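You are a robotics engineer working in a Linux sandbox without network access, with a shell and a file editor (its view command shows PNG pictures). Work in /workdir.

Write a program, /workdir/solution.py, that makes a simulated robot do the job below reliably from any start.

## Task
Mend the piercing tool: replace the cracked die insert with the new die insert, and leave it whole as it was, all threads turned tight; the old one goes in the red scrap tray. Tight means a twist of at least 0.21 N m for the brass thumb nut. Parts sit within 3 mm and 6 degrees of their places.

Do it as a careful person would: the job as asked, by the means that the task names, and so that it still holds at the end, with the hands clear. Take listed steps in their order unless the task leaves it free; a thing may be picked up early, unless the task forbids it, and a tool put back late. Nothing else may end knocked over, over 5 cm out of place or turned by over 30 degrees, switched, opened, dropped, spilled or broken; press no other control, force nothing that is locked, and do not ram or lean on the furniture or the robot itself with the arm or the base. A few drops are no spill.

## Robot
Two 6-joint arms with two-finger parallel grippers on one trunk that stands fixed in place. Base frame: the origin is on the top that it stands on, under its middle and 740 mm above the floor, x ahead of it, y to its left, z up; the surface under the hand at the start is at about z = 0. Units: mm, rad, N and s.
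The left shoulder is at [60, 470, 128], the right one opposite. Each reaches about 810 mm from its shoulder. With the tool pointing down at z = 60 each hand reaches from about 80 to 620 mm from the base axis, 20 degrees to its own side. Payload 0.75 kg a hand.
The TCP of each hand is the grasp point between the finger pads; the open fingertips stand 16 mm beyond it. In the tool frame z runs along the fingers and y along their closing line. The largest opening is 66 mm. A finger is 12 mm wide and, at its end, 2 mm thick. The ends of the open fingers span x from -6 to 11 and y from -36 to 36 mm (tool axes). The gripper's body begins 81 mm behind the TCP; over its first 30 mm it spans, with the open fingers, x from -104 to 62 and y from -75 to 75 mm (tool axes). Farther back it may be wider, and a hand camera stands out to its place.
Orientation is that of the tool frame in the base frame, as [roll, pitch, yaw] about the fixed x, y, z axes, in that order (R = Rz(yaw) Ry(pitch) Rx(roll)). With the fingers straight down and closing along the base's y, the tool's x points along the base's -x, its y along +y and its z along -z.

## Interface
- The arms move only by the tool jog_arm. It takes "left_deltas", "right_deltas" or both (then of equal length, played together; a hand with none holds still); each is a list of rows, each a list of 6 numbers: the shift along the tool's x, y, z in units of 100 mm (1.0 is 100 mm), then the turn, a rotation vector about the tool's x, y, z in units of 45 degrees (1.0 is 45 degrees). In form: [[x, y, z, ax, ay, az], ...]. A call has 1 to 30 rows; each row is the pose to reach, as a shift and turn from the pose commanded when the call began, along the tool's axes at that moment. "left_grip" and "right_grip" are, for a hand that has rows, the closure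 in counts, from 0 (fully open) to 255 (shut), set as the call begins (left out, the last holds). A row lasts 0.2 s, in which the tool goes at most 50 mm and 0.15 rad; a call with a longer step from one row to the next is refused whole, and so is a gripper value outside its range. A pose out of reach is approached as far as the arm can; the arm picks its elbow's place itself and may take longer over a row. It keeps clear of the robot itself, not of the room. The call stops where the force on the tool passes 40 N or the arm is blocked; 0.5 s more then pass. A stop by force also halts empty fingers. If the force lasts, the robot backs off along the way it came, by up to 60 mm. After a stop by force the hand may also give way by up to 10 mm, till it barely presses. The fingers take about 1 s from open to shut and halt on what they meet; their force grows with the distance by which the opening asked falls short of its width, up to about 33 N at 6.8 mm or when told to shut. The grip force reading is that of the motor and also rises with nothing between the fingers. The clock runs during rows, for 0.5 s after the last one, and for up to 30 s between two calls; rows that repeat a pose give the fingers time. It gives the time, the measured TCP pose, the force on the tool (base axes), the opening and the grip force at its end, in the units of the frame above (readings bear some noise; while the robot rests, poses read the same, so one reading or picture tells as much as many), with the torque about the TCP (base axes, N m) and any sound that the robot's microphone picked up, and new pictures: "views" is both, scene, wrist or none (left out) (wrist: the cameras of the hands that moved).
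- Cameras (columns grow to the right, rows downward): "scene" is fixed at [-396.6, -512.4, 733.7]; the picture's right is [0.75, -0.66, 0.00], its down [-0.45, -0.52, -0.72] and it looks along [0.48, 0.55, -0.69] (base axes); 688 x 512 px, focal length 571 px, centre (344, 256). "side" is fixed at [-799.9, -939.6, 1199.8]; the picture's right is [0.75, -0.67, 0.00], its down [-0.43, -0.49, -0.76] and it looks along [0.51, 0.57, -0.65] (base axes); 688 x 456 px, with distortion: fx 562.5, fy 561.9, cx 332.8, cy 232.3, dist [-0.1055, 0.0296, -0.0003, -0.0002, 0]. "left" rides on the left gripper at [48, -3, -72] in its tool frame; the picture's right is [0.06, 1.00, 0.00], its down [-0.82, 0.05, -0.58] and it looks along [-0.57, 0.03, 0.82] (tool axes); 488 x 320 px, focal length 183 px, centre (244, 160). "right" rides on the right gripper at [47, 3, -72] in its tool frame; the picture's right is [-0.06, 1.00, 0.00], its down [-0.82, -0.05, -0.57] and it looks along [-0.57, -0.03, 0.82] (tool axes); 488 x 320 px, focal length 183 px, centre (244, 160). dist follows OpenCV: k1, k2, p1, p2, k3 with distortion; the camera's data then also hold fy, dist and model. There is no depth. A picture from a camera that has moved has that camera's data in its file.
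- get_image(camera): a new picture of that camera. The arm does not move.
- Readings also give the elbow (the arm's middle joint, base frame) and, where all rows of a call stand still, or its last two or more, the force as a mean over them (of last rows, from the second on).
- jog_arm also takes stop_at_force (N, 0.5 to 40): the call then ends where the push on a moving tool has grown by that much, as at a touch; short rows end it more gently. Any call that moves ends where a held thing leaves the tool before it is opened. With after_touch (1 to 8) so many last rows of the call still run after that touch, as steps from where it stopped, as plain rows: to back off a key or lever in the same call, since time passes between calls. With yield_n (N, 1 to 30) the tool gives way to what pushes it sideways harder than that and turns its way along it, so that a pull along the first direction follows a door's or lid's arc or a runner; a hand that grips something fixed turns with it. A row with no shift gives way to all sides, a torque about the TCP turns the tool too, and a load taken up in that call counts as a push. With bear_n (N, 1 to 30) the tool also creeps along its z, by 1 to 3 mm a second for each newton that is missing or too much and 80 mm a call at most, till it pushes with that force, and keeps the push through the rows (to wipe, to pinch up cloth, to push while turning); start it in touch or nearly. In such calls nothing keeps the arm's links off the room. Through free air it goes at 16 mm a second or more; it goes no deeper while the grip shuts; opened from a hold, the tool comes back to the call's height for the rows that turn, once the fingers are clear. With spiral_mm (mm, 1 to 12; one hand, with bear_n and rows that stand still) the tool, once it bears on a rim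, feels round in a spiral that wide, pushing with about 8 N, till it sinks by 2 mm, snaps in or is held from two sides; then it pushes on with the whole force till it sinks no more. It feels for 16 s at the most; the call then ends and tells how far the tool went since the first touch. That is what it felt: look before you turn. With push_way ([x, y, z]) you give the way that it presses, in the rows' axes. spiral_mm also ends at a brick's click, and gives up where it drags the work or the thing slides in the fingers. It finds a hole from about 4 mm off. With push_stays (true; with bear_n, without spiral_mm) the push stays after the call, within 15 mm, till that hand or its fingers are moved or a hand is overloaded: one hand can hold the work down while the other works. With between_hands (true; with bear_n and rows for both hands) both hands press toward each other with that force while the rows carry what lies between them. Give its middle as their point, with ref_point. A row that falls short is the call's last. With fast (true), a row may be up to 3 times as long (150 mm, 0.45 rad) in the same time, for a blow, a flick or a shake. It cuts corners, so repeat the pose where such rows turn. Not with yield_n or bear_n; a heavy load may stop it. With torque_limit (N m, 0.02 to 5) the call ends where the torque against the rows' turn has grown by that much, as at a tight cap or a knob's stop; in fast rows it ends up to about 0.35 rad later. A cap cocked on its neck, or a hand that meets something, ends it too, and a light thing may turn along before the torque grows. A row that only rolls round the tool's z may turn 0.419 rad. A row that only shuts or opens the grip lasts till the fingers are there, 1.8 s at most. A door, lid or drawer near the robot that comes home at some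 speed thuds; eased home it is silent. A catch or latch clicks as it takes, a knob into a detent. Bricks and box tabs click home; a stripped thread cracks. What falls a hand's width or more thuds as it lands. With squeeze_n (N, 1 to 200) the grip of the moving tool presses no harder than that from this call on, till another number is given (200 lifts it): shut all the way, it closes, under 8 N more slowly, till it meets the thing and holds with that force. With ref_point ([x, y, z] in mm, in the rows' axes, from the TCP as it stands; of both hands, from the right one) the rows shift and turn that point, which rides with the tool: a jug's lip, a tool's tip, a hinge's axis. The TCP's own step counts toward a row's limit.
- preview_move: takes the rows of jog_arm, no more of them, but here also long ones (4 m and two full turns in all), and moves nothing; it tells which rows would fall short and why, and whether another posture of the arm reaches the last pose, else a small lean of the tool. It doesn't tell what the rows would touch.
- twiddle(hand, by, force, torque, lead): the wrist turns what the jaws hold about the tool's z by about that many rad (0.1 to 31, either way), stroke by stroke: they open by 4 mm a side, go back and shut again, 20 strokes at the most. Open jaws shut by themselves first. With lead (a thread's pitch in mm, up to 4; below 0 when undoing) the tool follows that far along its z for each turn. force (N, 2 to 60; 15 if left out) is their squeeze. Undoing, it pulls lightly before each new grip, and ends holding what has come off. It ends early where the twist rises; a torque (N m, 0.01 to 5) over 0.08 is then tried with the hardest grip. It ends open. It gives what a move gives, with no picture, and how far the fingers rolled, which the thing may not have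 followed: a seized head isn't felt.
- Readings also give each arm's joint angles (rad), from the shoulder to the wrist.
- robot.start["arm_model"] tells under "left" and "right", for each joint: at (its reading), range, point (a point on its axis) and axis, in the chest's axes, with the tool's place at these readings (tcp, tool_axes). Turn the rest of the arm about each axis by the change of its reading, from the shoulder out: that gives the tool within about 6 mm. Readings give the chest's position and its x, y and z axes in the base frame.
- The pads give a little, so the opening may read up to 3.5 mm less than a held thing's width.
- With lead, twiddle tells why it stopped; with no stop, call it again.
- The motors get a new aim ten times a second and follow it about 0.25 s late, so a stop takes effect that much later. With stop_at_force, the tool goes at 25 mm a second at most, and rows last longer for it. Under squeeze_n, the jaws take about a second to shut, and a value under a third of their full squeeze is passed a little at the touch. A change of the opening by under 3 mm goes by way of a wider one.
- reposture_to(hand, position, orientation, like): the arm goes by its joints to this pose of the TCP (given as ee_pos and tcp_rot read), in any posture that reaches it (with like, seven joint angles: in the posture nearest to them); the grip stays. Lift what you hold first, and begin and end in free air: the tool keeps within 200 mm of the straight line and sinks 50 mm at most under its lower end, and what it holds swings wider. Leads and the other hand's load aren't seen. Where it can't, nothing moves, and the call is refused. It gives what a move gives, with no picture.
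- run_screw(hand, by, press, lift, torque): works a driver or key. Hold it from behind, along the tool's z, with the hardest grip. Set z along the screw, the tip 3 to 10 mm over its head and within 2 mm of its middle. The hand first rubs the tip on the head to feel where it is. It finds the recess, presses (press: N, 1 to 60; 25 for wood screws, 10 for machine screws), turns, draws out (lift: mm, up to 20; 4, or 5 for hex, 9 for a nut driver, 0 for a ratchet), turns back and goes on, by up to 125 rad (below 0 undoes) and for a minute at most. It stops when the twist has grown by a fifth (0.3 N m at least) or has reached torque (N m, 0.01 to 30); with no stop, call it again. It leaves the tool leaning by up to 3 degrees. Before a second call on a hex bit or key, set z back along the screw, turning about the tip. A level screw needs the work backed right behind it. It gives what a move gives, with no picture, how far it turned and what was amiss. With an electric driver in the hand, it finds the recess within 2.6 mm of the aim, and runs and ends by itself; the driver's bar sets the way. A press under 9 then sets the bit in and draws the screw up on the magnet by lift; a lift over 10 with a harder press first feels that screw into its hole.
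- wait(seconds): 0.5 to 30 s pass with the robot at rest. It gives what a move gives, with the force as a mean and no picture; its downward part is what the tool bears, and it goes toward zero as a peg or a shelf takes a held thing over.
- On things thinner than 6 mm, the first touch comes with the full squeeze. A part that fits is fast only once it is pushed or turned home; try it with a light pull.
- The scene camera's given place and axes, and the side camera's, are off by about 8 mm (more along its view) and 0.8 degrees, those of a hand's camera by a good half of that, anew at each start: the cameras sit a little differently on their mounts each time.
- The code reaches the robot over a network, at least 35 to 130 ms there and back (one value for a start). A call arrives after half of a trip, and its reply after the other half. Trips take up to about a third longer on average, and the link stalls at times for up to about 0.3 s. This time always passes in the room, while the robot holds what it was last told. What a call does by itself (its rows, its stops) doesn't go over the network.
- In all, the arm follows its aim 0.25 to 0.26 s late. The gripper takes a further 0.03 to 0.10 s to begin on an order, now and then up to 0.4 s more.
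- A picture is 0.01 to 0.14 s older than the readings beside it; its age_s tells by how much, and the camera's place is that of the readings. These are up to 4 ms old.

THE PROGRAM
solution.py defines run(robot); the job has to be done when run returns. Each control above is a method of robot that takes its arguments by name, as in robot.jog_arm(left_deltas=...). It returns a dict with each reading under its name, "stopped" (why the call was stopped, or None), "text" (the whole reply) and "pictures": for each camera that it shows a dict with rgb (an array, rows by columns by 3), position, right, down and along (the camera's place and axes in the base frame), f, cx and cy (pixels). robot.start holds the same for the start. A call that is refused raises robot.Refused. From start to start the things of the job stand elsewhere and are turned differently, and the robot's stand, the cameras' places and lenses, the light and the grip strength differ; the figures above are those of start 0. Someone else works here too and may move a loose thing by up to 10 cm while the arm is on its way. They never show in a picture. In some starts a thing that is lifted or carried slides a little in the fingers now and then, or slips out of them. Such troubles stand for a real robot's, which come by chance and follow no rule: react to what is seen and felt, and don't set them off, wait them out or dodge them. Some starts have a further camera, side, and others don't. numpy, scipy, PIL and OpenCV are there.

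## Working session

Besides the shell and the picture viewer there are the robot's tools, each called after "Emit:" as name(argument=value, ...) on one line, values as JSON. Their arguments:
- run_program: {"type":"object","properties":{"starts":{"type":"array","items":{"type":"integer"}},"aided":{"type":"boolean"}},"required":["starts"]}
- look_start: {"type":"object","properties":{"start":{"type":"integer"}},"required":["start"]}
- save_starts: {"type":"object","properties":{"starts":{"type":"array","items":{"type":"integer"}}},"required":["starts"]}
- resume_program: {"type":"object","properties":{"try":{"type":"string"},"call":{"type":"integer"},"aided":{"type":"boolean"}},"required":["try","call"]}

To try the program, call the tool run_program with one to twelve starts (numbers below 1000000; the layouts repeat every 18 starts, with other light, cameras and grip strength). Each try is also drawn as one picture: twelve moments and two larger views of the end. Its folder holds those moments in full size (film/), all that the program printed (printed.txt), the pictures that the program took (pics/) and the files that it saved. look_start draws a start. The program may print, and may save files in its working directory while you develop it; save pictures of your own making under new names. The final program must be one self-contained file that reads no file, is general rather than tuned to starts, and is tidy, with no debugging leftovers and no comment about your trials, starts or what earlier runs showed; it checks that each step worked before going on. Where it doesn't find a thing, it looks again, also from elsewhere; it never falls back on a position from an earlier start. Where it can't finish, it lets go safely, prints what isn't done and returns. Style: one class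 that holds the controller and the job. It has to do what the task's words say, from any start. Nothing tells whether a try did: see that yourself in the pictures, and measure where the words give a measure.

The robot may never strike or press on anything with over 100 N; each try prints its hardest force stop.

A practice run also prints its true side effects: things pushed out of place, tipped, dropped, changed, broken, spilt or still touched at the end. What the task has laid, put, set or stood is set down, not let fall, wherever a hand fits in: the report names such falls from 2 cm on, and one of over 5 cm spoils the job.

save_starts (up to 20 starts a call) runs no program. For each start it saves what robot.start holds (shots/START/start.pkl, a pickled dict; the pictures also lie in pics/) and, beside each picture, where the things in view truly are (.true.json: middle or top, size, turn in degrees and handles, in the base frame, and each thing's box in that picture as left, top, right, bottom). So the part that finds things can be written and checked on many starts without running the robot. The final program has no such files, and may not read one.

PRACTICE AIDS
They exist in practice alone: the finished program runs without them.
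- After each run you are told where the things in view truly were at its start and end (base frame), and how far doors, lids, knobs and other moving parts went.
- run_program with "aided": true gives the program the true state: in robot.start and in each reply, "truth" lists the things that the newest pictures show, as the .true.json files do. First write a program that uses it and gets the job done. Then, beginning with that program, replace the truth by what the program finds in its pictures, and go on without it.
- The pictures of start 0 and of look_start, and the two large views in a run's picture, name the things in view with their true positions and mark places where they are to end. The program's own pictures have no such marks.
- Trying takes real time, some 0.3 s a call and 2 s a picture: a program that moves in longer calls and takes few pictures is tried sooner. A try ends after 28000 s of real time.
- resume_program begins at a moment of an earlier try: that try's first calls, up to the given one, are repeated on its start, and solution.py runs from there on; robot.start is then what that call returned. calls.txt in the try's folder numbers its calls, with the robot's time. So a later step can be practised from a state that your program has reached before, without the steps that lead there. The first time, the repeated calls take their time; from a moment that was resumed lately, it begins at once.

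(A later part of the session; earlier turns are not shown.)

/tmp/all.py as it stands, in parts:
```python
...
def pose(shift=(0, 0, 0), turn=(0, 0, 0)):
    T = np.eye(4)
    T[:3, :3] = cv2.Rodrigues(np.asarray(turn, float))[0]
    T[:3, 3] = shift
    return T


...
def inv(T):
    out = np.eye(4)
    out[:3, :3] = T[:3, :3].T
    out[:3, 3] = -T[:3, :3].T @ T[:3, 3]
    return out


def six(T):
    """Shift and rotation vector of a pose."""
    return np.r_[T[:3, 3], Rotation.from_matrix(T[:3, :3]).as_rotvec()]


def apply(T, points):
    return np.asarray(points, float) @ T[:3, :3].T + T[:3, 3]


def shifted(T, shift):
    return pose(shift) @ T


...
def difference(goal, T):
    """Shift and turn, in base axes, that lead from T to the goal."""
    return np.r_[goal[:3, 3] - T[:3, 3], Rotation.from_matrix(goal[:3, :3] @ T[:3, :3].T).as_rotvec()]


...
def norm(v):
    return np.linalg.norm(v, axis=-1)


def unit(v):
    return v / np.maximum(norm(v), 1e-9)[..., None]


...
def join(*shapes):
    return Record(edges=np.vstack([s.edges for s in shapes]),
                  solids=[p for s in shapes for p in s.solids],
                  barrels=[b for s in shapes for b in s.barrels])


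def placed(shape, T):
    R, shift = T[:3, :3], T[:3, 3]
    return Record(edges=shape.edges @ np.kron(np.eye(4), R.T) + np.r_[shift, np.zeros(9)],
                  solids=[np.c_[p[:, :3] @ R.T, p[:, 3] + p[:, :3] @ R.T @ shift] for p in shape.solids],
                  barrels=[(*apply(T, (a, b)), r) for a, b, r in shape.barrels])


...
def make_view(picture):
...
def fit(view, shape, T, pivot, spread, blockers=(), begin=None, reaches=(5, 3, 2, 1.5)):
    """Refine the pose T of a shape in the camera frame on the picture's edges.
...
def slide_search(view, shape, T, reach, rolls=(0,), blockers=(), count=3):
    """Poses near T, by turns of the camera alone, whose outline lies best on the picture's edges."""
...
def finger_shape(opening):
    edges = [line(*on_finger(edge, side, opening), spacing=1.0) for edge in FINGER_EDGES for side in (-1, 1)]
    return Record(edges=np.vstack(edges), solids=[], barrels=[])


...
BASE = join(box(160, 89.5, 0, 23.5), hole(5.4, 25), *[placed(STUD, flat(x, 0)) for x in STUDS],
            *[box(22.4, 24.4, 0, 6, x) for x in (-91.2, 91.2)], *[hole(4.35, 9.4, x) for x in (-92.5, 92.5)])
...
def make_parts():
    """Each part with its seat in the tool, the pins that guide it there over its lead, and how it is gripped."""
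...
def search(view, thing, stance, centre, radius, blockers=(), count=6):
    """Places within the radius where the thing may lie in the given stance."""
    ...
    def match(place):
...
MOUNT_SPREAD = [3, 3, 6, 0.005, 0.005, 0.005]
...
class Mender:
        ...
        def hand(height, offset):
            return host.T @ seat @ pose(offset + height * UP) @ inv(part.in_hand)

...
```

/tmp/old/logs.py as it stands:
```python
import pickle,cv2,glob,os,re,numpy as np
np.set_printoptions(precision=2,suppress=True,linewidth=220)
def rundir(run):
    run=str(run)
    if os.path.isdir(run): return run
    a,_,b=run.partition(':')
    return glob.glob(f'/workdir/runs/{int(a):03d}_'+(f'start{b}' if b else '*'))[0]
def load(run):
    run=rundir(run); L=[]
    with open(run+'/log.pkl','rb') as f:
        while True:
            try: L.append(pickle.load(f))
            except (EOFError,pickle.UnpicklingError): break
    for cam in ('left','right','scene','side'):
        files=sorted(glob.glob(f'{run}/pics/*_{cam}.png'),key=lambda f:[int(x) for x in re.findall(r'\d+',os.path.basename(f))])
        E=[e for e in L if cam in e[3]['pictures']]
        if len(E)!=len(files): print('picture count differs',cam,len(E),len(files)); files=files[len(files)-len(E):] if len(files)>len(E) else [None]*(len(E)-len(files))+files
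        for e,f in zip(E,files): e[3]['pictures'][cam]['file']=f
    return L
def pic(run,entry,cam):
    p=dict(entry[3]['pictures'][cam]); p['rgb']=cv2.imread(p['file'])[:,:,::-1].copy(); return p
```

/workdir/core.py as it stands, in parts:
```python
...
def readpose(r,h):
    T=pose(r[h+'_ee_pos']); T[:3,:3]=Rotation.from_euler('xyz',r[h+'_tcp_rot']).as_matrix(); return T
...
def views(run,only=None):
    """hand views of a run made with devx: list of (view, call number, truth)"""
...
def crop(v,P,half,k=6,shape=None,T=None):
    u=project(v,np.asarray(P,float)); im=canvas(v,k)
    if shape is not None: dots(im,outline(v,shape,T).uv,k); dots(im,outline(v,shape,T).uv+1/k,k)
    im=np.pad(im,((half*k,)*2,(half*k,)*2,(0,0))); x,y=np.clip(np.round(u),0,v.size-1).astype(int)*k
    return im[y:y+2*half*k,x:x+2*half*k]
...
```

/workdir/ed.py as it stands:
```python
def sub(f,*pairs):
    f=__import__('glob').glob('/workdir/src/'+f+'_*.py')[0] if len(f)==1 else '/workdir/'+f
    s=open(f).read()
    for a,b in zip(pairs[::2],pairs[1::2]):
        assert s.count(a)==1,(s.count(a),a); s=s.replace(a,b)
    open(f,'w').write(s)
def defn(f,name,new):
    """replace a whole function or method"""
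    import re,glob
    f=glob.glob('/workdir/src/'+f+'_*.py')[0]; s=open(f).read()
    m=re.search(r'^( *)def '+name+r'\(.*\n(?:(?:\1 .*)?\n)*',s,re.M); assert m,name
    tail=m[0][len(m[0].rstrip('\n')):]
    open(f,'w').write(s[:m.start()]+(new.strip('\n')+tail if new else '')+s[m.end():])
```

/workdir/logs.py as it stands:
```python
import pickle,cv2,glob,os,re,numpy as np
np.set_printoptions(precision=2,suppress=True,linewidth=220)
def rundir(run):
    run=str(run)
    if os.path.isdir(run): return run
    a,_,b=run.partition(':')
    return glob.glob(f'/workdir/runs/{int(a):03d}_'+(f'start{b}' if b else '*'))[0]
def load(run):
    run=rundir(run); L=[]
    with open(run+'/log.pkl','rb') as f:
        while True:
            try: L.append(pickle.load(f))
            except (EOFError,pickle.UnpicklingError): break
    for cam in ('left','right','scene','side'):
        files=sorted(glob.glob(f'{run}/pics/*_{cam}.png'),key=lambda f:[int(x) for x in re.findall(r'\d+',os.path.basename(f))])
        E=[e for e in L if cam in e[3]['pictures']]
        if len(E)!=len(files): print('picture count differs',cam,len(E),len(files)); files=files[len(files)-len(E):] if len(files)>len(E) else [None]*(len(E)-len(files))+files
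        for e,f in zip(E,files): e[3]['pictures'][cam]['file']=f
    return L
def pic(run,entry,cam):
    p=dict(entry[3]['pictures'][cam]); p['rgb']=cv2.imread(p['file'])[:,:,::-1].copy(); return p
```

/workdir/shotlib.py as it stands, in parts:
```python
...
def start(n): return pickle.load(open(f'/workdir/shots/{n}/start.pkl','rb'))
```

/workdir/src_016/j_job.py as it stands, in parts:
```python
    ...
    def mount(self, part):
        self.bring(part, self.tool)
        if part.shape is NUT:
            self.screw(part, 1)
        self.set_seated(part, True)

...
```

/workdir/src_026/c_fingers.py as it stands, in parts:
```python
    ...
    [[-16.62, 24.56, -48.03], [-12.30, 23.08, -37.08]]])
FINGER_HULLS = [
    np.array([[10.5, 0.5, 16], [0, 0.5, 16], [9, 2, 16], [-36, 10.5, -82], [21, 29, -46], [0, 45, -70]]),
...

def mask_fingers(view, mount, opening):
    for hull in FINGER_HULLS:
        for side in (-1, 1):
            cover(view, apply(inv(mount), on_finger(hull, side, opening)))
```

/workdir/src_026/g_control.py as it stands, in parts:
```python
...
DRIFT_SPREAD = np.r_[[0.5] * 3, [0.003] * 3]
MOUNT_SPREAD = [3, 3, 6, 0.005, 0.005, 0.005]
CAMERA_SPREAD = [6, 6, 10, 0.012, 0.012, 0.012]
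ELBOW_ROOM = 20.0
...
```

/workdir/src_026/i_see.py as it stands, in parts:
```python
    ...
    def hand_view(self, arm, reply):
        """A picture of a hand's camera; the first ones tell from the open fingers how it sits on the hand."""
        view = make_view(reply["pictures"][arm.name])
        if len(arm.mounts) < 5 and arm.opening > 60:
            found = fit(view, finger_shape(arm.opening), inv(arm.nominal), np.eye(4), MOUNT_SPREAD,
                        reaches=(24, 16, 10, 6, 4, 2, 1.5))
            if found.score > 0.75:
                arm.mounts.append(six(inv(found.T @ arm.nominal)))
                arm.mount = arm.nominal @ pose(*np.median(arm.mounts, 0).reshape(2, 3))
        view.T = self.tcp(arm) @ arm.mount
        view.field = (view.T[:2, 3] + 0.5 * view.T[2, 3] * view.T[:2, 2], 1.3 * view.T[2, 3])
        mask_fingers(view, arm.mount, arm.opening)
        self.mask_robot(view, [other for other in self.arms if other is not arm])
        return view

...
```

View /workdir/v/a.png

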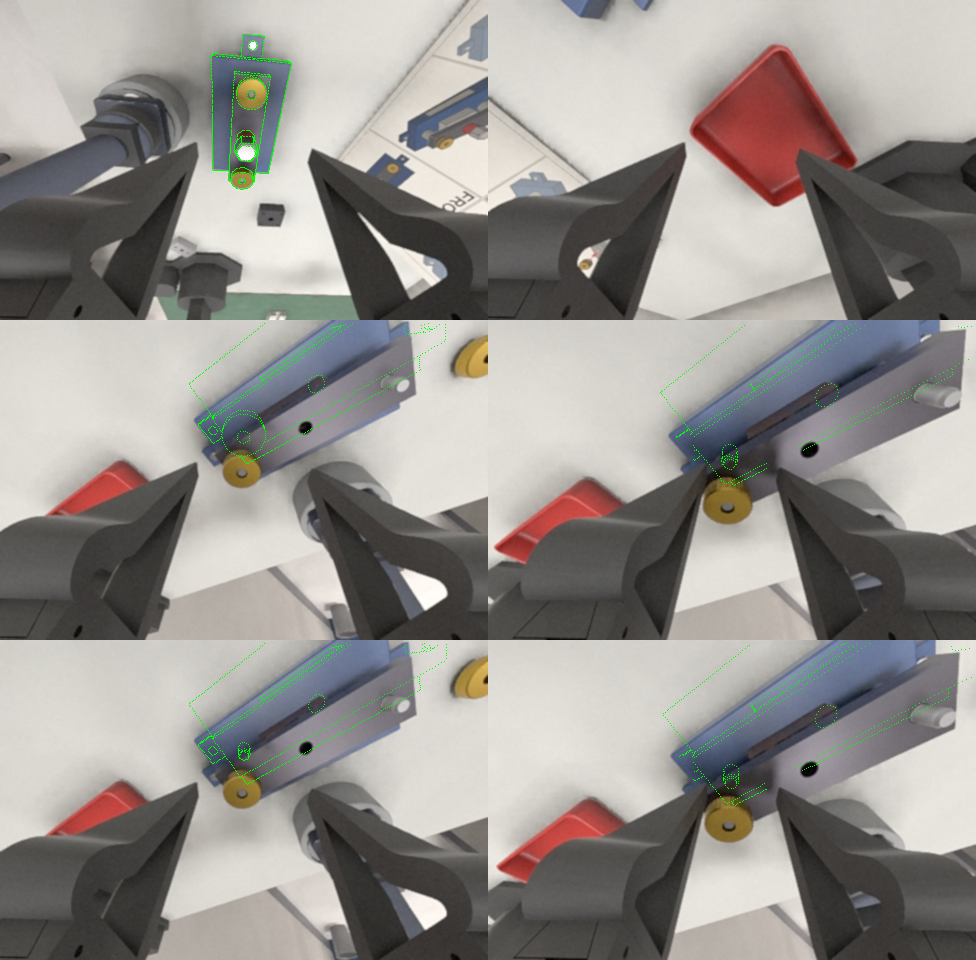

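```bash
cd /workdir && cat > t47.py <<'E'
from core import *
L={e[0]:e for e in load('26:90')}
def shape_of(v):
    seated=[k for k,(T,s) in v.things.items() if s]
    P=make_parts(); parts=[P[0],*P[1],*P[2:]]
    return join(BASE,*[placed(p.shape,p.seat) for p in parts if p.name in seated])
K6=np.array([1,1,1,57.3,57.3,57.3])
if __name__=='__main__':
  ims=[]
  for v in views('26:90',[9,159,161]):
    sh=shape_of(v); hand=readpose(L[v.n-1][3],'left'); T=inv(hand@v.mount)
    print(v.n,'used',difference(v.tcp,hand)*K6)
    rng=np.random.default_rng(0); R=[]
    for b in slide_search(v,sh,T@v.tool,60,np.arange(-2,3)*.06,count=3):
      for i in range(8):
        f=fit(v,sh,T@v.tool,T@pose(hand[:3,3]),[30,30,30,.2,.2,.2],(),b@pose(rng.normal(0,4,3)*(i>0),rng.normal(0,.05,3)*(i>0)),(8,6,4,3,2,1.5,1.5,1.5))
        R.append((f.score,f.support,difference(v.tool@inv(v.mount@f.T),hand)*K6,f.T))
    R.sort(key=lambda r:-r[0])
    for r in R[:12:2]: print('  %.2f %d'%r[:2],r[2])
    if v.n==9:
        for T in (inv(v.T)@v.tool,R[0][3]): ims.append(crop(v,apply(T,(0,0,30)),80,3,sh,T))
  cv2.imwrite('v/a.png',np.hstack(ims))
E
python3 t47.py
```

```text
9 used [-6.76 15.4   6.61  0.29 -0.62  2.04]
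  0.82 374 [-6.88 14.99  6.31  0.3  -0.68  2.03]
  0.82 373 [-6.87 15.01  6.31  0.29 -0.68  2.03]
  0.82 372 [-6.86 14.99  6.3   0.3  -0.67  2.03]
  0.82 372 [-6.87 15.01  6.31  0.29 -0.68  2.03]
  0.82 371 [-6.86 14.99  6.32  0.3  -0.67  2.03]
  0.81 364 [-6.67 18.53  6.22 -0.58 -0.59  1.97]
159 used [-6.73 14.36  6.57  0.35 -0.53  1.91]
  0.89 672 [16.26 -2.22  5.98  0.27 -0.93  1.64]
  0.89 670 [16.26 -2.2   5.98  0.26 -0.93  1.65]
  0.89 667 [16.24 -2.13  5.96  0.23 -0.94  1.65]
  0.51 344 [16.9  -6.93  6.71  3.36 -1.45 -1.18]
  0.49 321 [14.93 -8.05  3.58  5.91 -1.03 -2.09]
  0.47 320 [13.01 -1.96  3.67  0.7  -3.17 -0.74]
161 used [-6.73 13.84  6.53  0.35 -0.49  1.83]
  0.61 372 [15.17  8.02  7.94  0.06 -3.8   1.6 ]
  0.55 274 [ 8.43 11.44 -9.63 -0.1  -6.24  1.61]
  0.51 233 [12.69  9.42  3.35  2.04 -5.52  1.35]
  0.45 256 [13.7   9.73  2.95 -0.24 -4.71  1.56]
  0.42 210 [13.08 19.1   3.4  -2.43 -5.11  3.06]
  0.40 151 [ 8.8   5.94  4.91 19.51 -7.88 -2.51]
```

View /workdir/v/a.png

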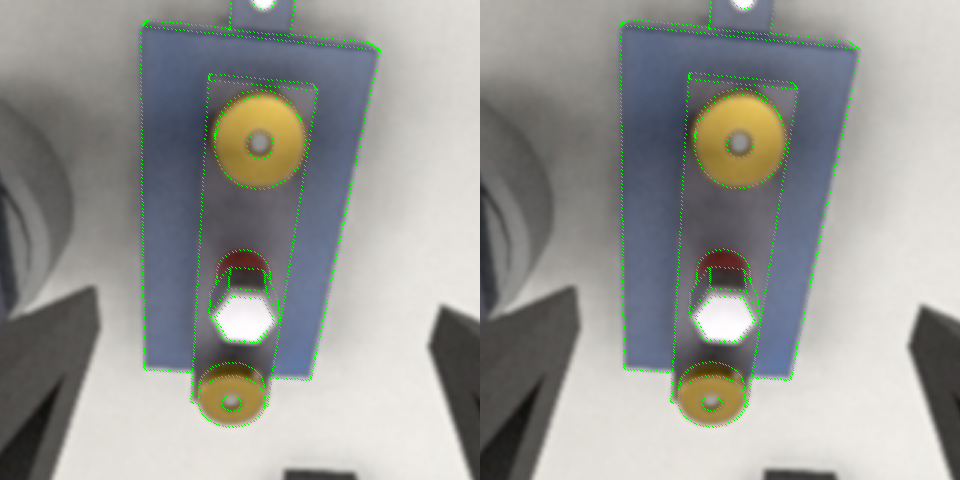

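Emit:
save_starts(starts=[200,201,202,203,204,205,206,207,208,209,210,211,212,213,214,215,216,217,218,90])

```text
shots/200: start.pkl, pics/000_scene.true.json, pics/000_right.true.json, pics/000_left.true.json, pics/000_side.true.json
shots/201: start.pkl, pics/000_scene.true.json, pics/000_right.true.json, pics/000_left.true.json, pics/000_side.true.json
shots/202: start.pkl, pics/000_scene.true.json, pics/000_right.true.json, pics/000_left.true.json, pics/000_side.true.json
shots/203: start.pkl, pics/000_scene.true.json, pics/000_right.true.json, pics/000_left.true.json, pics/000_side.true.json
shots/204: start.pkl, pics/000_scene.true.json, pics/000_right.true.json, pics/000_left.true.json, pics/000_side.true.json
shots/205: start.pkl, pics/000_scene.true.json, pics/000_right.true.json, pics/000_left.true.json, pics/000_side.true.json
shots/206: start.pkl, pics/000_scene.true.json, pics/000_right.true.json, pics/000_left.true.json, pics/000_side.true.json
shots/207: start.pkl, pics/000_scene.true.json, pics/000_right.true.json, pics/000_left.true.json, pics/000_side.true.json
shots/208: start.pkl, pics/000_scene.true.json, pics/000_right.true.json, pics/000_left.true.json, pics/000_side.true.json
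shots/209: start.pkl, pics/000_scene.true.json, pics/000_right.true.json, pics/000_left.true.json, pics/000_side.true.json
shots/210: start.pkl, pics/000_scene.true.json, pics/000_right.true.json, pics/000_left.true.json, pics/000_side.true.json
shots/211: start.pkl, pics/000_scene.true.json, pics/000_right.true.json, pics/000_left.true.json, pics/000_side.true.json
shots/212: start.pkl, pics/000_scene.true.json, pics/000_right.true.json, pics/000_left.true.json, pics/000_side.true.json
shots/213: start.pkl, pics/000_scene.true.json, pics/000_right.true.json, pics/000_left.true.json, pics/000_side.true.json
shots/214: start.pkl, pics/000_scene.true.json, pics/000_right.true.json, pics/000_left.true.json, pics/000_side.true.json
shots/215: start.pkl, pics/000_scene.true.json, pics/000_right.true.json, pics/000_left.true.json, pics/000_side.true.json
shots/216: start.pkl, pics/000_scene.true.json, pics/000_right.true.json, pics/000_left.true.json, pics/000_side.true.json
shots/217: start.pkl, pics/000_scene.true.json, pics/000_right.true.json, pics/000_left.true.json, pics/000_side.true.json
shots/218: start.pkl, pics/000_scene.true.json, pics/000_right.true.json, pics/000_left.true.json, pics/000_side.true.json
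shots/90: start.pkl, pics/000_scene.true.json, pics/000_right.true.json, pics/000_left.true.json, pics/000_side.true.json
```

Emit:
save_starts(starts=[219,220,221,222,223,224,225,226,227,228,229,230,231,232,233,234,235,236,237,238])

```text
shots/219: start.pkl, pics/000_scene.true.json, pics/000_right.true.json, pics/000_left.true.json, pics/000_side.true.json
shots/220: start.pkl, pics/000_scene.true.json, pics/000_right.true.json, pics/000_left.true.json, pics/000_side.true.json
shots/221: start.pkl, pics/000_scene.true.json, pics/000_right.true.json, pics/000_left.true.json, pics/000_side.true.json
shots/222: start.pkl, pics/000_scene.true.json, pics/000_right.true.json, pics/000_left.true.json, pics/000_side.true.json
shots/223: start.pkl, pics/000_scene.true.json, pics/000_right.true.json, pics/000_left.true.json, pics/000_side.true.json
shots/224: start.pkl, pics/000_scene.true.json, pics/000_right.true.json, pics/000_left.true.json, pics/000_side.true.json
shots/225: start.pkl, pics/000_scene.true.json, pics/000_right.true.json, pics/000_left.true.json, pics/000_side.true.json
shots/226: start.pkl, pics/000_scene.true.json, pics/000_right.true.json, pics/000_left.true.json, pics/000_side.true.json
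shots/227: start.pkl, pics/000_scene.true.json, pics/000_right.true.json, pics/000_left.true.json, pics/000_side.true.json
shots/228: start.pkl, pics/000_scene.true.json, pics/000_right.true.json, pics/000_left.true.json, pics/000_side.true.json
shots/229: start.pkl, pics/000_scene.true.json, pics/000_right.true.json, pics/000_left.true.json, pics/000_side.true.json
shots/230: start.pkl, pics/000_scene.true.json, pics/000_right.true.json, pics/000_left.true.json, pics/000_side.true.json
shots/231: start.pkl, pics/000_scene.true.json, pics/000_right.true.json, pics/000_left.true.json, pics/000_side.true.json
shots/232: start.pkl, pics/000_scene.true.json, pics/000_right.true.json, pics/000_left.true.json, pics/000_side.true.json
shots/233: start.pkl, pics/000_scene.true.json, pics/000_right.true.json, pics/000_left.true.json, pics/000_side.true.json
shots/234: start.pkl, pics/000_scene.true.json, pics/000_right.true.json, pics/000_left.true.json, pics/000_side.true.json
shots/235: start.pkl, pics/000_scene.true.json, pics/000_right.true.json, pics/000_left.true.json, pics/000_side.true.json
shots/236: start.pkl, pics/000_scene.true.json, pics/000_right.true.json, pics/000_left.true.json, pics/000_side.true.json
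shots/237: start.pkl, pics/000_scene.true.json, pics/000_right.true.json, pics/000_left.true.json, pics/000_side.true.json
shots/238: start.pkl, pics/000_scene.true.json, pics/000_right.true.json, pics/000_left.true.json, pics/000_side.true.json
```

```bash
cd /workdir; cat shotlib.py; nproc; df -h . | tail -1
```

```text
from core import *
import json
NAMES={'tool':'stripper plate','new':'new die insert','tray':'red scrap tray','leaflet':'leaflet'}
def truth(n):
    T={}
    for m in (n%18,n%18+18):
      for c in('scene','side','left','right'):
        for t in json.load(open(f'/workdir/shots/{m}/pics/000_{c}.true.json'))['things']: T[t['name']]=t
    out={k:flat(*T[v]['centre'][:2],0,T[v]['yaw']*DEG) for k,v in NAMES.items() if v in T}
    out['holder']=out['tool']@flat(200,70); return out
def start(n): return pickle.load(open(f'/workdir/shots/{n}/start.pkl','rb'))
2
/dev/vda        252G  4.9G   77G   7% /
```

```bash
cd /workdir && python3 - <<'E'
from ed import *
sub('c','''def mask_fingers(''','''def fit_fingers(view, mount, opening):
    """Fit the open fingers to the picture of their hand's camera, trying farther and farther from its given mount."""
    shape, fits = finger_shape(opening), []
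    for step in sorted(itertools.product(range(-2, 3), repeat=3), key=norm)[:57]:
        fits.append(fit(view, shape, inv(mount), np.eye(4), MOUNT_SPREAD, (), pose(np.multiply(step, (6, 6, 11))) @ inv(mount),
                        (16, 10, 6, 4, 2, 1.5)))
        if fits[-1].score > 0.85:
            break
    return max(fits, key=lambda found: found.score)


def mask_fingers(''',
'FINGER_HULLS = [','MOUNT_SPREAD = [3, 3, 6, 0.005, 0.005, 0.005]\nFINGER_HULLS = [')
sub('g','MOUNT_SPREAD = [3, 3, 6, 0.005, 0.005, 0.005]\n','')
sub('i','''fit(view, finger_shape(arm.opening), inv(arm.nominal), np.eye(4), MOUNT_SPREAD,
                        reaches=(24, 16, 10, 6, 4, 2, 1.5))''','fit_fingers(view, arm.nominal, arm.opening)')
E
cat > t48.py <<'E'
from shotlib import *
import time
K6=np.array([1,1,1,57.3,57.3,57.3]); A=[]; rng=np.random.default_rng(0); bad=0; tot=0
for n in sorted(map(int,os.listdir('shots'))):
    s=start(n)
    for h in ('left','right'):
        v=make_view(s['pictures'][h]); m=inv(readpose(s,h))@v.T; o=s[h+'_opening']; t0=time.time()
        f=fit_fingers(v,m,o); t=time.time()-t0
        g=fit(v,finger_shape(o),inv(m),np.eye(4),MOUNT_SPREAD,reaches=(24,16,10,6,4,2,1.5))
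        A.append(np.r_[f.change*K6,f.score,g.score,t,v.f])
        if f.score<.88 or g.score<.85 or norm((f.change-g.change)[:3])>.4: print(n,h,A[-1],g.change*K6)
        for k in range(2):
            m2=inv(f.T)@pose(unit(rng.normal(0,1,3))*(3.5,3.5,7)*4.2); e=fit_fingers(v,m2,o); tot+=1
            d=six(inv(f.T)@e.T)*K6
            if norm(d[:3])>.7 or e.score<.8: bad+=1; print('   synth',n,h,six(f.T@m2)[:3],'%.2f'%e.score,d)
A=np.array(A); print(A.mean(0),A.std(0),A.min(0),A.max(0),sep='\n'); print(bad,tot)
E
OMP_NUM_THREADS=1 python3 t48.py | tail -50
```

```text
   synth 20 left [11.98 -3.19 15.79] 0.90 [ 3.11 -3.69 -9.9  -0.41  0.02 -1.35]
21 left [  2.43   5.22  20.    -0.41   0.11  -0.6    0.93   0.37   0.24 182.9 ] [-4.49 -1.28  3.59  0.01 -0.27 -0.4 ]
   synth 23 left [13.59  4.32 -7.16] 0.90 [ 3.16 -3.68 -9.16 -0.52  0.03 -1.79]
   synth 24 left [-12.1    5.4   12.73] 0.86 [  3.59   3.45 -10.78   0.65  -0.     1.64]
   synth 24 right [  2.87 -12.03  15.89] 0.87 [  3.9   -3.35 -11.39  -0.66  -0.06  -1.77]
   synth 26 left [ 9.28 -8.34 15.55] 0.86 [ 3.08 -3.56 -9.52 -0.38  0.22 -1.36]
   synth 28 right [-14.57  -1.96  -0.41] 0.87 [ 3.5   3.54 -9.72  0.57  0.03  1.91]
   synth 33 left [11.91 -8.18  5.42] 0.87 [ 2.72 -3.75 -9.63 -0.38 -0.02 -1.  ]
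   synth 33 left [ 7.99 -6.48 21.  ] 0.87 [ 2.72 -3.75 -9.63 -0.38 -0.02 -1.  ]
90 left [  6.57  10.25  10.87  -0.25   0.04   0.13   0.96   0.39   0.27 182.9 ] [ 0.53 -1.4   4.41 -0.37  0.11  0.09]
   synth 90 right [-1.01 -8.6  23.76] 0.89 [  3.68  -3.38 -11.1   -0.55  -0.06  -1.56]
   synth 90 right [ 6.52  4.73 24.59] 0.88 [  3.68  -3.37 -11.11  -0.57  -0.07  -1.57]
   synth 205 left [14.29  3.46 -0.23] 0.88 [  3.38  -3.63 -10.08  -0.52  -0.05  -1.68]
   synth 207 left [ 2.89 -2.59 28.36] 0.89 [ 3.36 -3.63 -9.94 -0.48  0.16 -1.69]
   synth 208 left [-3.06  3.08 28.09] 0.90 [  4.05   3.31 -12.34   0.5   -0.03   1.56]
   synth 208 right [-0.38  2.1  29.09] 0.89 [ 3.48  3.66 -9.81  0.44  0.06  1.81]
   synth 209 right [-3.55  1.3  28.41] 0.89 [  3.31  -3.64 -10.59  -0.55  -0.07  -1.41]
   synth 210 left [-1.67  4.75 27.62] 0.94 [  3.66   3.7  -10.15   0.63  -0.     2.05]
   synth 215 right [ 4.8   6.94 24.08] 0.87 [  4.29  -3.12 -12.08  -0.74  -0.17  -1.88]
   synth 216 left [11.96  1.04 16.97] 0.90 [  3.7   -3.59 -11.01  -0.46  -0.1   -1.65]
   synth 217 right [11.21 -4.08 17.18] 0.89 [  4.06  -3.4  -10.95  -0.75   0.06  -2.15]
   synth 218 left [-3.41  4.37 27.23] 0.88 [  3.18   3.6  -10.2    0.6   -0.12   1.41]
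   synth 218 left [-11.48  -5.12  15.25] 0.89 [  3.19   3.61 -10.21   0.61  -0.11   1.42]
   synth 220 left [ 7.23 -5.15 23.43] 0.89 [ 3.17 -3.74 -9.88 -0.45  0.07 -1.53]
   synth 220 right [11.34  9.04 -4.82] 0.88 [-0.27 -0.09  0.85 -0.03 -0.36 -0.09]
   synth 223 left [ 8.85  6.88 19.03] 0.85 [  3.48  -3.6  -11.01  -0.45  -0.07  -1.43]
   synth 223 right [-8.57  4.98 21.7 ] 0.85 [ 2.67  3.88 -8.47  0.49  0.18  1.42]
   synth 224 left [ -2.56 -13.5  -10.46] 0.85 [-0.26  0.16  0.89  0.05 -0.21  0.2 ]
   synth 225 left [-12.67   6.6   -6.93] 0.88 [ 2.98  3.61 -9.74  0.54 -0.05  1.3 ]
   synth 226 right [ 1.14 -3.06 28.67] 0.92 [  3.8   -3.48 -11.09  -0.76  -0.05  -1.8 ]
   synth 227 left [-9.39  6.6  18.36] 0.88 [  3.71   3.37 -11.15   0.5   -0.09   1.51]
   synth 227 right [ -3.67 -12.75  12.65] 0.87 [ 3.11  3.6  -9.96  0.41  0.14  1.34]
   synth 227 right [ 3.02 -5.59 26.51] 0.87 [  3.76  -3.31 -11.7   -0.58  -0.01  -1.49]
   synth 229 left [-11.59   2.63  17.31] 0.90 [  4.15   3.29 -11.59   0.7   -0.13   1.94]
   synth 229 right [12.29 -0.57 16.08] 0.90 [  3.84  -3.36 -11.66  -0.7   -0.03  -1.62]
   synth 230 right [ 5.85  1.24 26.86] 0.86 [  3.93  -3.35 -11.1   -0.69  -0.14  -1.94]
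   synth 233 left [-12.77   7.14  -2.86] 0.87 [  3.86   3.36 -11.42   0.72  -0.04   1.71]
   synth 233 left [  0.49 -10.91  19.68] 0.87 [ 3.01 -3.6  -9.3  -0.43  0.01 -1.45]
   synth 233 right [ 4.09  5.09 26.34] 0.87 [  3.61  -3.53 -10.03  -0.74  -0.09  -2.03]
   synth 234 left [13.32 -6.15  1.66] 0.86 [  3.21  -3.91 -10.65  -0.49   0.09  -1.39]
   synth 235 left [ 2.14  1.13 29.  ] 0.88 [ 2.72 -3.84 -8.91 -0.46  0.07 -1.34]
   synth 236 left [-3.74 -5.03 26.59] 0.85 [  3.67   3.36 -11.25   0.53   0.08   1.51]
   synth 236 left [-8.92 -7.35 18.17] 0.86 [  3.66   3.36 -11.2    0.52   0.07   1.51]
   synth 237 left [ -1.42 -11.48 -18.13] 0.86 [-0.26 -0.22  1.41 -0.01 -0.46 -0.43]
238 left [  0.48   1.59  -5.03  -0.07  -0.42   0.09   0.97   0.99   0.01 182.9 ] [ 0.42  1.99 -5.44  0.12 -0.37  0.12]
[ -0.35   0.88   0.03   0.03  -0.    -0.     0.98   0.97   0.03 182.9 ]
[2.83 2.59 5.6  0.27 0.27 0.31 0.01 0.07 0.03 0.  ]
[ -7.03  -6.04 -12.1   -0.49  -0.59  -0.94   0.93   0.37   0.01 182.9 ]
[  7.27  10.25  20.     1.12   0.74   0.71   0.99   0.99   0.27 182.9 ]
55 304
```

```bash
cd /workdir && python3 - <<'E'
from ed import *
defn('c','fit_fingers','''
def fit_fingers(view, mount, opening):
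    """Fit the open fingers to the picture of their hand's camera, from many places round its given mount."""
    shape, T = finger_shape(opening), inv(mount)
    shifts = itertools.product(range(-12, 13, 6), range(-12, 13, 6), range(-22, 23, 11))
    fits = [fit(view, shape, T, np.eye(4), MOUNT_SPREAD, (), shifted(T, shift), (16, 10, 6, 4, 2, 1.5))
            for shift in shifts]
    best = max(fits, key=lambda found: found.score)
    return fit(view, shape, T, np.eye(4), MOUNT_SPREAD, (), best.T, (2, 1.5, 1.5, 1.5))
''')
E
cat > t49.py <<'E'
from shotlib import *
from multiprocessing import Pool
cv2.setNumThreads(1)
K6=np.array([1,1,1,57.3,57.3,57.3])
def job(a):
    n,h=a; s=start(n); rng=np.random.default_rng(n)
    v=make_view(s['pictures'][h]); m=inv(readpose(s,h))@v.T; o=s[h+'_opening']
    shape,T=finger_shape(o),inv(m)
    fits=[fit(v,shape,T,np.eye(4),MOUNT_SPREAD,(),shifted(T,sh),(16,10,6,4,2,1.5)) for sh in itertools.product(range(-12,13,6),range(-12,13,6),range(-22,23,11))]
    b=max(fits,key=lambda f:f.score); f=fit(v,shape,T,np.eye(4),MOUNT_SPREAD,(),b.T,(2,1.5,1.5,1.5))
    g=fit(v,shape,T,np.eye(4),MOUNT_SPREAD,reaches=(24,16,10,6,4,2,1.5))
    w=max([x.score for x in fits if norm((x.change-f.change)[:3])>3],default=0)
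    m2=inv(f.T)@pose(unit(rng.normal(0,1,3))*(2.8,2.8,5.6)*5); e=fit_fingers(v,m2,o)
    tip=lambda x:apply(inv(x.T)@f.T,(5,0,16))-(5,0,16)
    return np.r_[n,f.score,w,f.score-w,sum(norm((x.change-f.change)[:3])<1.5 for x in fits),norm((f.change-g.change)[:3]),norm(tip(g)),norm(six(inv(f.T)@e.T)[:3]),norm(tip(e))]
A=np.array(Pool(2).map(job,[(n,h) for n in sorted(map(int,os.listdir('shots'))) for h in('left','right')]))
print(np.percentile(A,[0,2,50,90,98,100],axis=0))
E
OMP_NUM_THREADS=1 python3 t49.py
```

```text
[[  0.     0.93   0.64   0.03   5.     0.     0.     0.     0.  ]
 [  1.02   0.94   0.74   0.07   6.     0.     0.     0.     0.  ]
 [200.5    0.98   0.86   0.11  12.     0.01   0.     0.01   0.01]
 [230.9    0.99   0.91   0.2   19.     0.01   0.01   0.01   0.02]
 [236.98   0.99   0.92   0.22  22.     0.22   0.14   0.03   0.04]
 [238.     1.     0.94   0.32  24.    18.95  19.47   0.04   0.05]]
```

```bash
cd /workdir && python3 - <<'E'
from ed import *
sub('i','''            found = fit_fingers(view, arm.nominal, arm.opening)
            if found.score > 0.75:
                arm.mounts.append(six(inv(found.T @ arm.nominal)))
                arm.mount = arm.nominal @ pose(*np.median(arm.mounts, 0).reshape(2, 3))
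''','''            arm.mounts.append(fit_fingers(view, arm.nominal, arm.opening))
            best = max(arm.mounts, key=lambda found: found.score)
            if best.score > 0.75:
                alike = [found.change for found in arm.mounts if norm(found.change - best.change) < 2]
                arm.mount = arm.nominal @ inv(pose(*np.median(alike, 0).reshape(2, 3)))
''')
E
cat > t50.py <<'E'
import re,glob,numpy as np,collections
S=collections.defaultdict(list); bad=[]
for d in sorted(glob.glob('runs/02[056]_*')):
    if d.endswith('t90'): continue
    ctx=None; k=0; pos=None
    for l in open(d+'/dev.txt'):
        if m:=re.match(r'\d+ (SCREW|PICK|MATE|LET_GO|PUT|VISIT|LOCATE) (\S*) (\S*)',l): ctx=m[1]; k=0
        if m:=re.search(r'(?:move|touch) \w \d+ \((\S+) (\S+) (\S+)',l): pos=[float(x) for x in m.groups()]
        if m:=re.search(r'(\d+) look \w (\S+) (\d+) (.*)',l):
            over=abs(pos[0])<60 and abs(pos[1])<8
            miss=np.nan if m[4]=='None' else np.linalg.norm(np.array(m[4].strip('[]').split(),float)[:3])
            S[ctx,over].append((float(m[2]),int(m[3]),miss)); k+=1
            if over and (m[4]=='None' or miss>5): bad.append((d[5:],ctx,k,*m.groups()))
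for k,v in sorted(S.items()):
    v=np.array(v); print(k,len(v),'unlocated',np.isnan(v[:,2]).sum(),'score',np.percentile(v[:,0],[0,1,50]),'sup',np.percentile(v[:,1],[0,1,50]),'miss',np.nanpercentile(v[:,2],[50,99,100]).round(1))
print(*bad[:30],sep='\n')
E
python3 t50.py; cat t14.py | head -30
```

```text
('LET_GO', False) 167 unlocated 56 score [0.   0.   0.93] sup [  0.   0. 133.] miss [1.9 6.1 6.9]
('LET_GO', True) 157 unlocated 0 score [0.82   0.8256 0.94  ] sup [141.   151.96 311.  ] miss [0.5 1.8 2.6]
('MATE', False) 64 unlocated 27 score [0.   0.   0.95] sup [  0.   0. 104.] miss [2.2 3.9 3.9]
('MATE', True) 457 unlocated 15 score [0.78   0.8156 0.96  ] sup [ 48.    59.24 243.  ] miss [0.4 1.8 2. ]
('PICK', False) 503 unlocated 202 score [0.   0.   0.92] sup [  0.   0. 118.] miss [1.6 4.6 8.2]
('PICK', True) 487 unlocated 12 score [0.77 0.8  0.94] sup [ 47.  52. 391.] miss [ 0.5  2.1 12.5]
('PUT', False) 172 unlocated 61 score [0.   0.   0.93] sup [  0.    0.  122.5] miss [2.5 8.  9. ]
('PUT', True) 157 unlocated 13 score [0.75 0.81 0.94] sup [ 47.    49.56 248.  ] miss [0.8 2.2 2.3]
('SCREW', True) 1500 unlocated 0 score [0.67 0.77 0.91] sup [140.   158.99 341.  ] miss [0.5 2.  5.7]
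('VISIT', False) 126 unlocated 44 score [0.   0.   0.87] sup [  0.   0. 213.] miss [ 3.5 12.7 17.7]
('VISIT', True) 57 unlocated 0 score [0.81   0.8156 0.88  ] sup [380.   383.92 443.  ] miss [ 6.6 13.1 14.5]
('020_start38', 'VISIT', 1, '6', '0.89', '443', '[ 0.1  5.7  1.8  0.6 -0.5  0.4]')
('020_start38', 'VISIT', 1, '9', '0.81', '398', '[-5.5  3.6  6.7 -2.4  4.   1.9]')
('020_start41', 'VISIT', 1, '6', '0.90', '457', '[-4.6  5.   2.3  1.1 -1.3 -1.7]')
('020_start41', 'VISIT', 1, '9', '0.92', '458', '[3.7 5.7 4.1 1.9 2.2 0.7]')
('020_start42', 'VISIT', 1, '6', '0.89', '433', '[ 3.5 -6.6  0.9  0.4 -2.7 -3. ]')
('020_start43', 'VISIT', 1, '6', '0.91', '466', '[ 4.7  1.2 -2.2 -1.5 -1.3  1.2]')
('020_start43', 'VISIT', 1, '9', '0.82', '397', '[ 0.7 10.2  1.1  1.6  2.6  3.5]')
('020_start44', 'VISIT', 1, '6', '0.92', '467', '[-9.5  3.2  1.8  2.2  2.4 -3.3]')
('020_start44', 'VISIT', 1, '9', '0.92', '445', '[ 9.3  3.   0.6  2.9  0.1 -2.6]')
('020_start46', 'PICK', 3, '266', '1.00', '56', 'None')
('020_start51', 'VISIT', 1, '6', '0.88', '458', '[ 3.1 -6.5 -0.1 -0.7 -6.  -3.1]')
('020_start51', 'VISIT', 1, '9', '0.85', '410', '[ 7.6 -6.7  2.8 -1.5  2.6 -4.6]')
('020_start51', 'PICK', 3, '269', '1.00', '59', 'None')
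('020_start70', 'PICK', 3, '259', '1.00', '47', 'None')
('020_start70', 'PUT', 1, '327', '1.00', '47', 'None')
('025_start61', 'VISIT', 1, '6', '0.88', '425', '[-0.5 11.1  0.2  1.4  2.7  4.2]')
('025_start61', 'VISIT', 1, '12', '0.85', '387', '[ 4.9  1.4 -1.5 -1.1 -1.2  2. ]')
('025_start61', 'PICK', 3, '269', '1.00', '52', 'None')
('025_start61', 'PUT', 1, '340', '1.00', '52', 'None')
('025_start62', 'VISIT', 1, '6', '0.84', '406', '[ 7.4  8.1  0.9  2.3  0.1 -1.3]')
('025_start62', 'VISIT', 1, '12', '0.89', '450', '[-9.2  5.   2.   2.5  2.6 -1.8]')
('025_start62', 'PICK', 3, '255', '0.98', '50', 'None')
('025_start62', 'PUT', 1, '322', '0.98', '50', 'None')
('025_start62', 'MATE', 1, '324', '1.00', '69', 'None')
('025_start64', 'VISIT', 1, '6', '0.91', '420', '[ 1.9  6.5 -0.1 -0.4 -1.1  6. ]')
('025_start64', 'PUT', 1, '338', '1.00', '52', 'None')
('025_start66', 'VISIT', 1, '6', '0.91', '465', '[-5.3 -2.5  3.4 -1.6  0.5 -0.1]')
('025_start66', 'PUT', 1, '338', '1.00', '53', 'None')
('025_start67', 'VISIT', 1, '6', '0.93', '469', '[ 4.1  5.2  0.3 -0.4 -1.7  1.4]')
('025_start67', 'VISIT', 1, '9', '0.82', '400', '[-5.8  4.6  3.3 -2.5  3.1  2.1]')
from shotlib import *
import time,sys
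from multiprocessing import Pool
cv2.setNumThreads(1)
TOOL=join(BASE,moved(INSERT,0,25),moved(PLATE,0,47),*[moved(NUT,x,59) for x in STUDS],moved(PUNCH,0,44))
TH=dict(tool=Record(shape=TOOL,symmetry=np.pi,colour=BLUE),tray=Record(shape=TRAY,symmetry=np.pi,colour=RED),holder=Record(shape=HOLDER,symmetry=np.pi/2,colour=DARK),new=Record(shape=INSERT,symmetry=np.pi,colour=STEEL))
def job(n):
    s=start(n); t=truth(n); o=''
    for c in sys.argv[1:]:
        v=make_view(s['pictures'][c]); o+='%2d %s'%(n,c[:2]); t0=time.time()
        for k,th in TH.items():
            th.fallen=False; R=sorted(search(v,th,np.eye(4),(200,0),480),key=lambda f:-f.merit); d=[norm((f.T-t[k])[:2,3]) for f in R]; good=[i for i,x in enumerate(d) if x<55]; bad=[f.merit for f,x in zip(R,d) if x>=55]
            o+=' | '+k[:2]+(' %2.0f %.2f'%(d[good[0]],R[good[0]].merit) if good else ' --     ')+' f%.2f'%max(bad+[0])+('!' if not good or good[0] else ' ')
        o+=' %.1fs\n'%(time.time()-t0)
    return o
print(''.join(Pool(2).map(job,range(36))))
```

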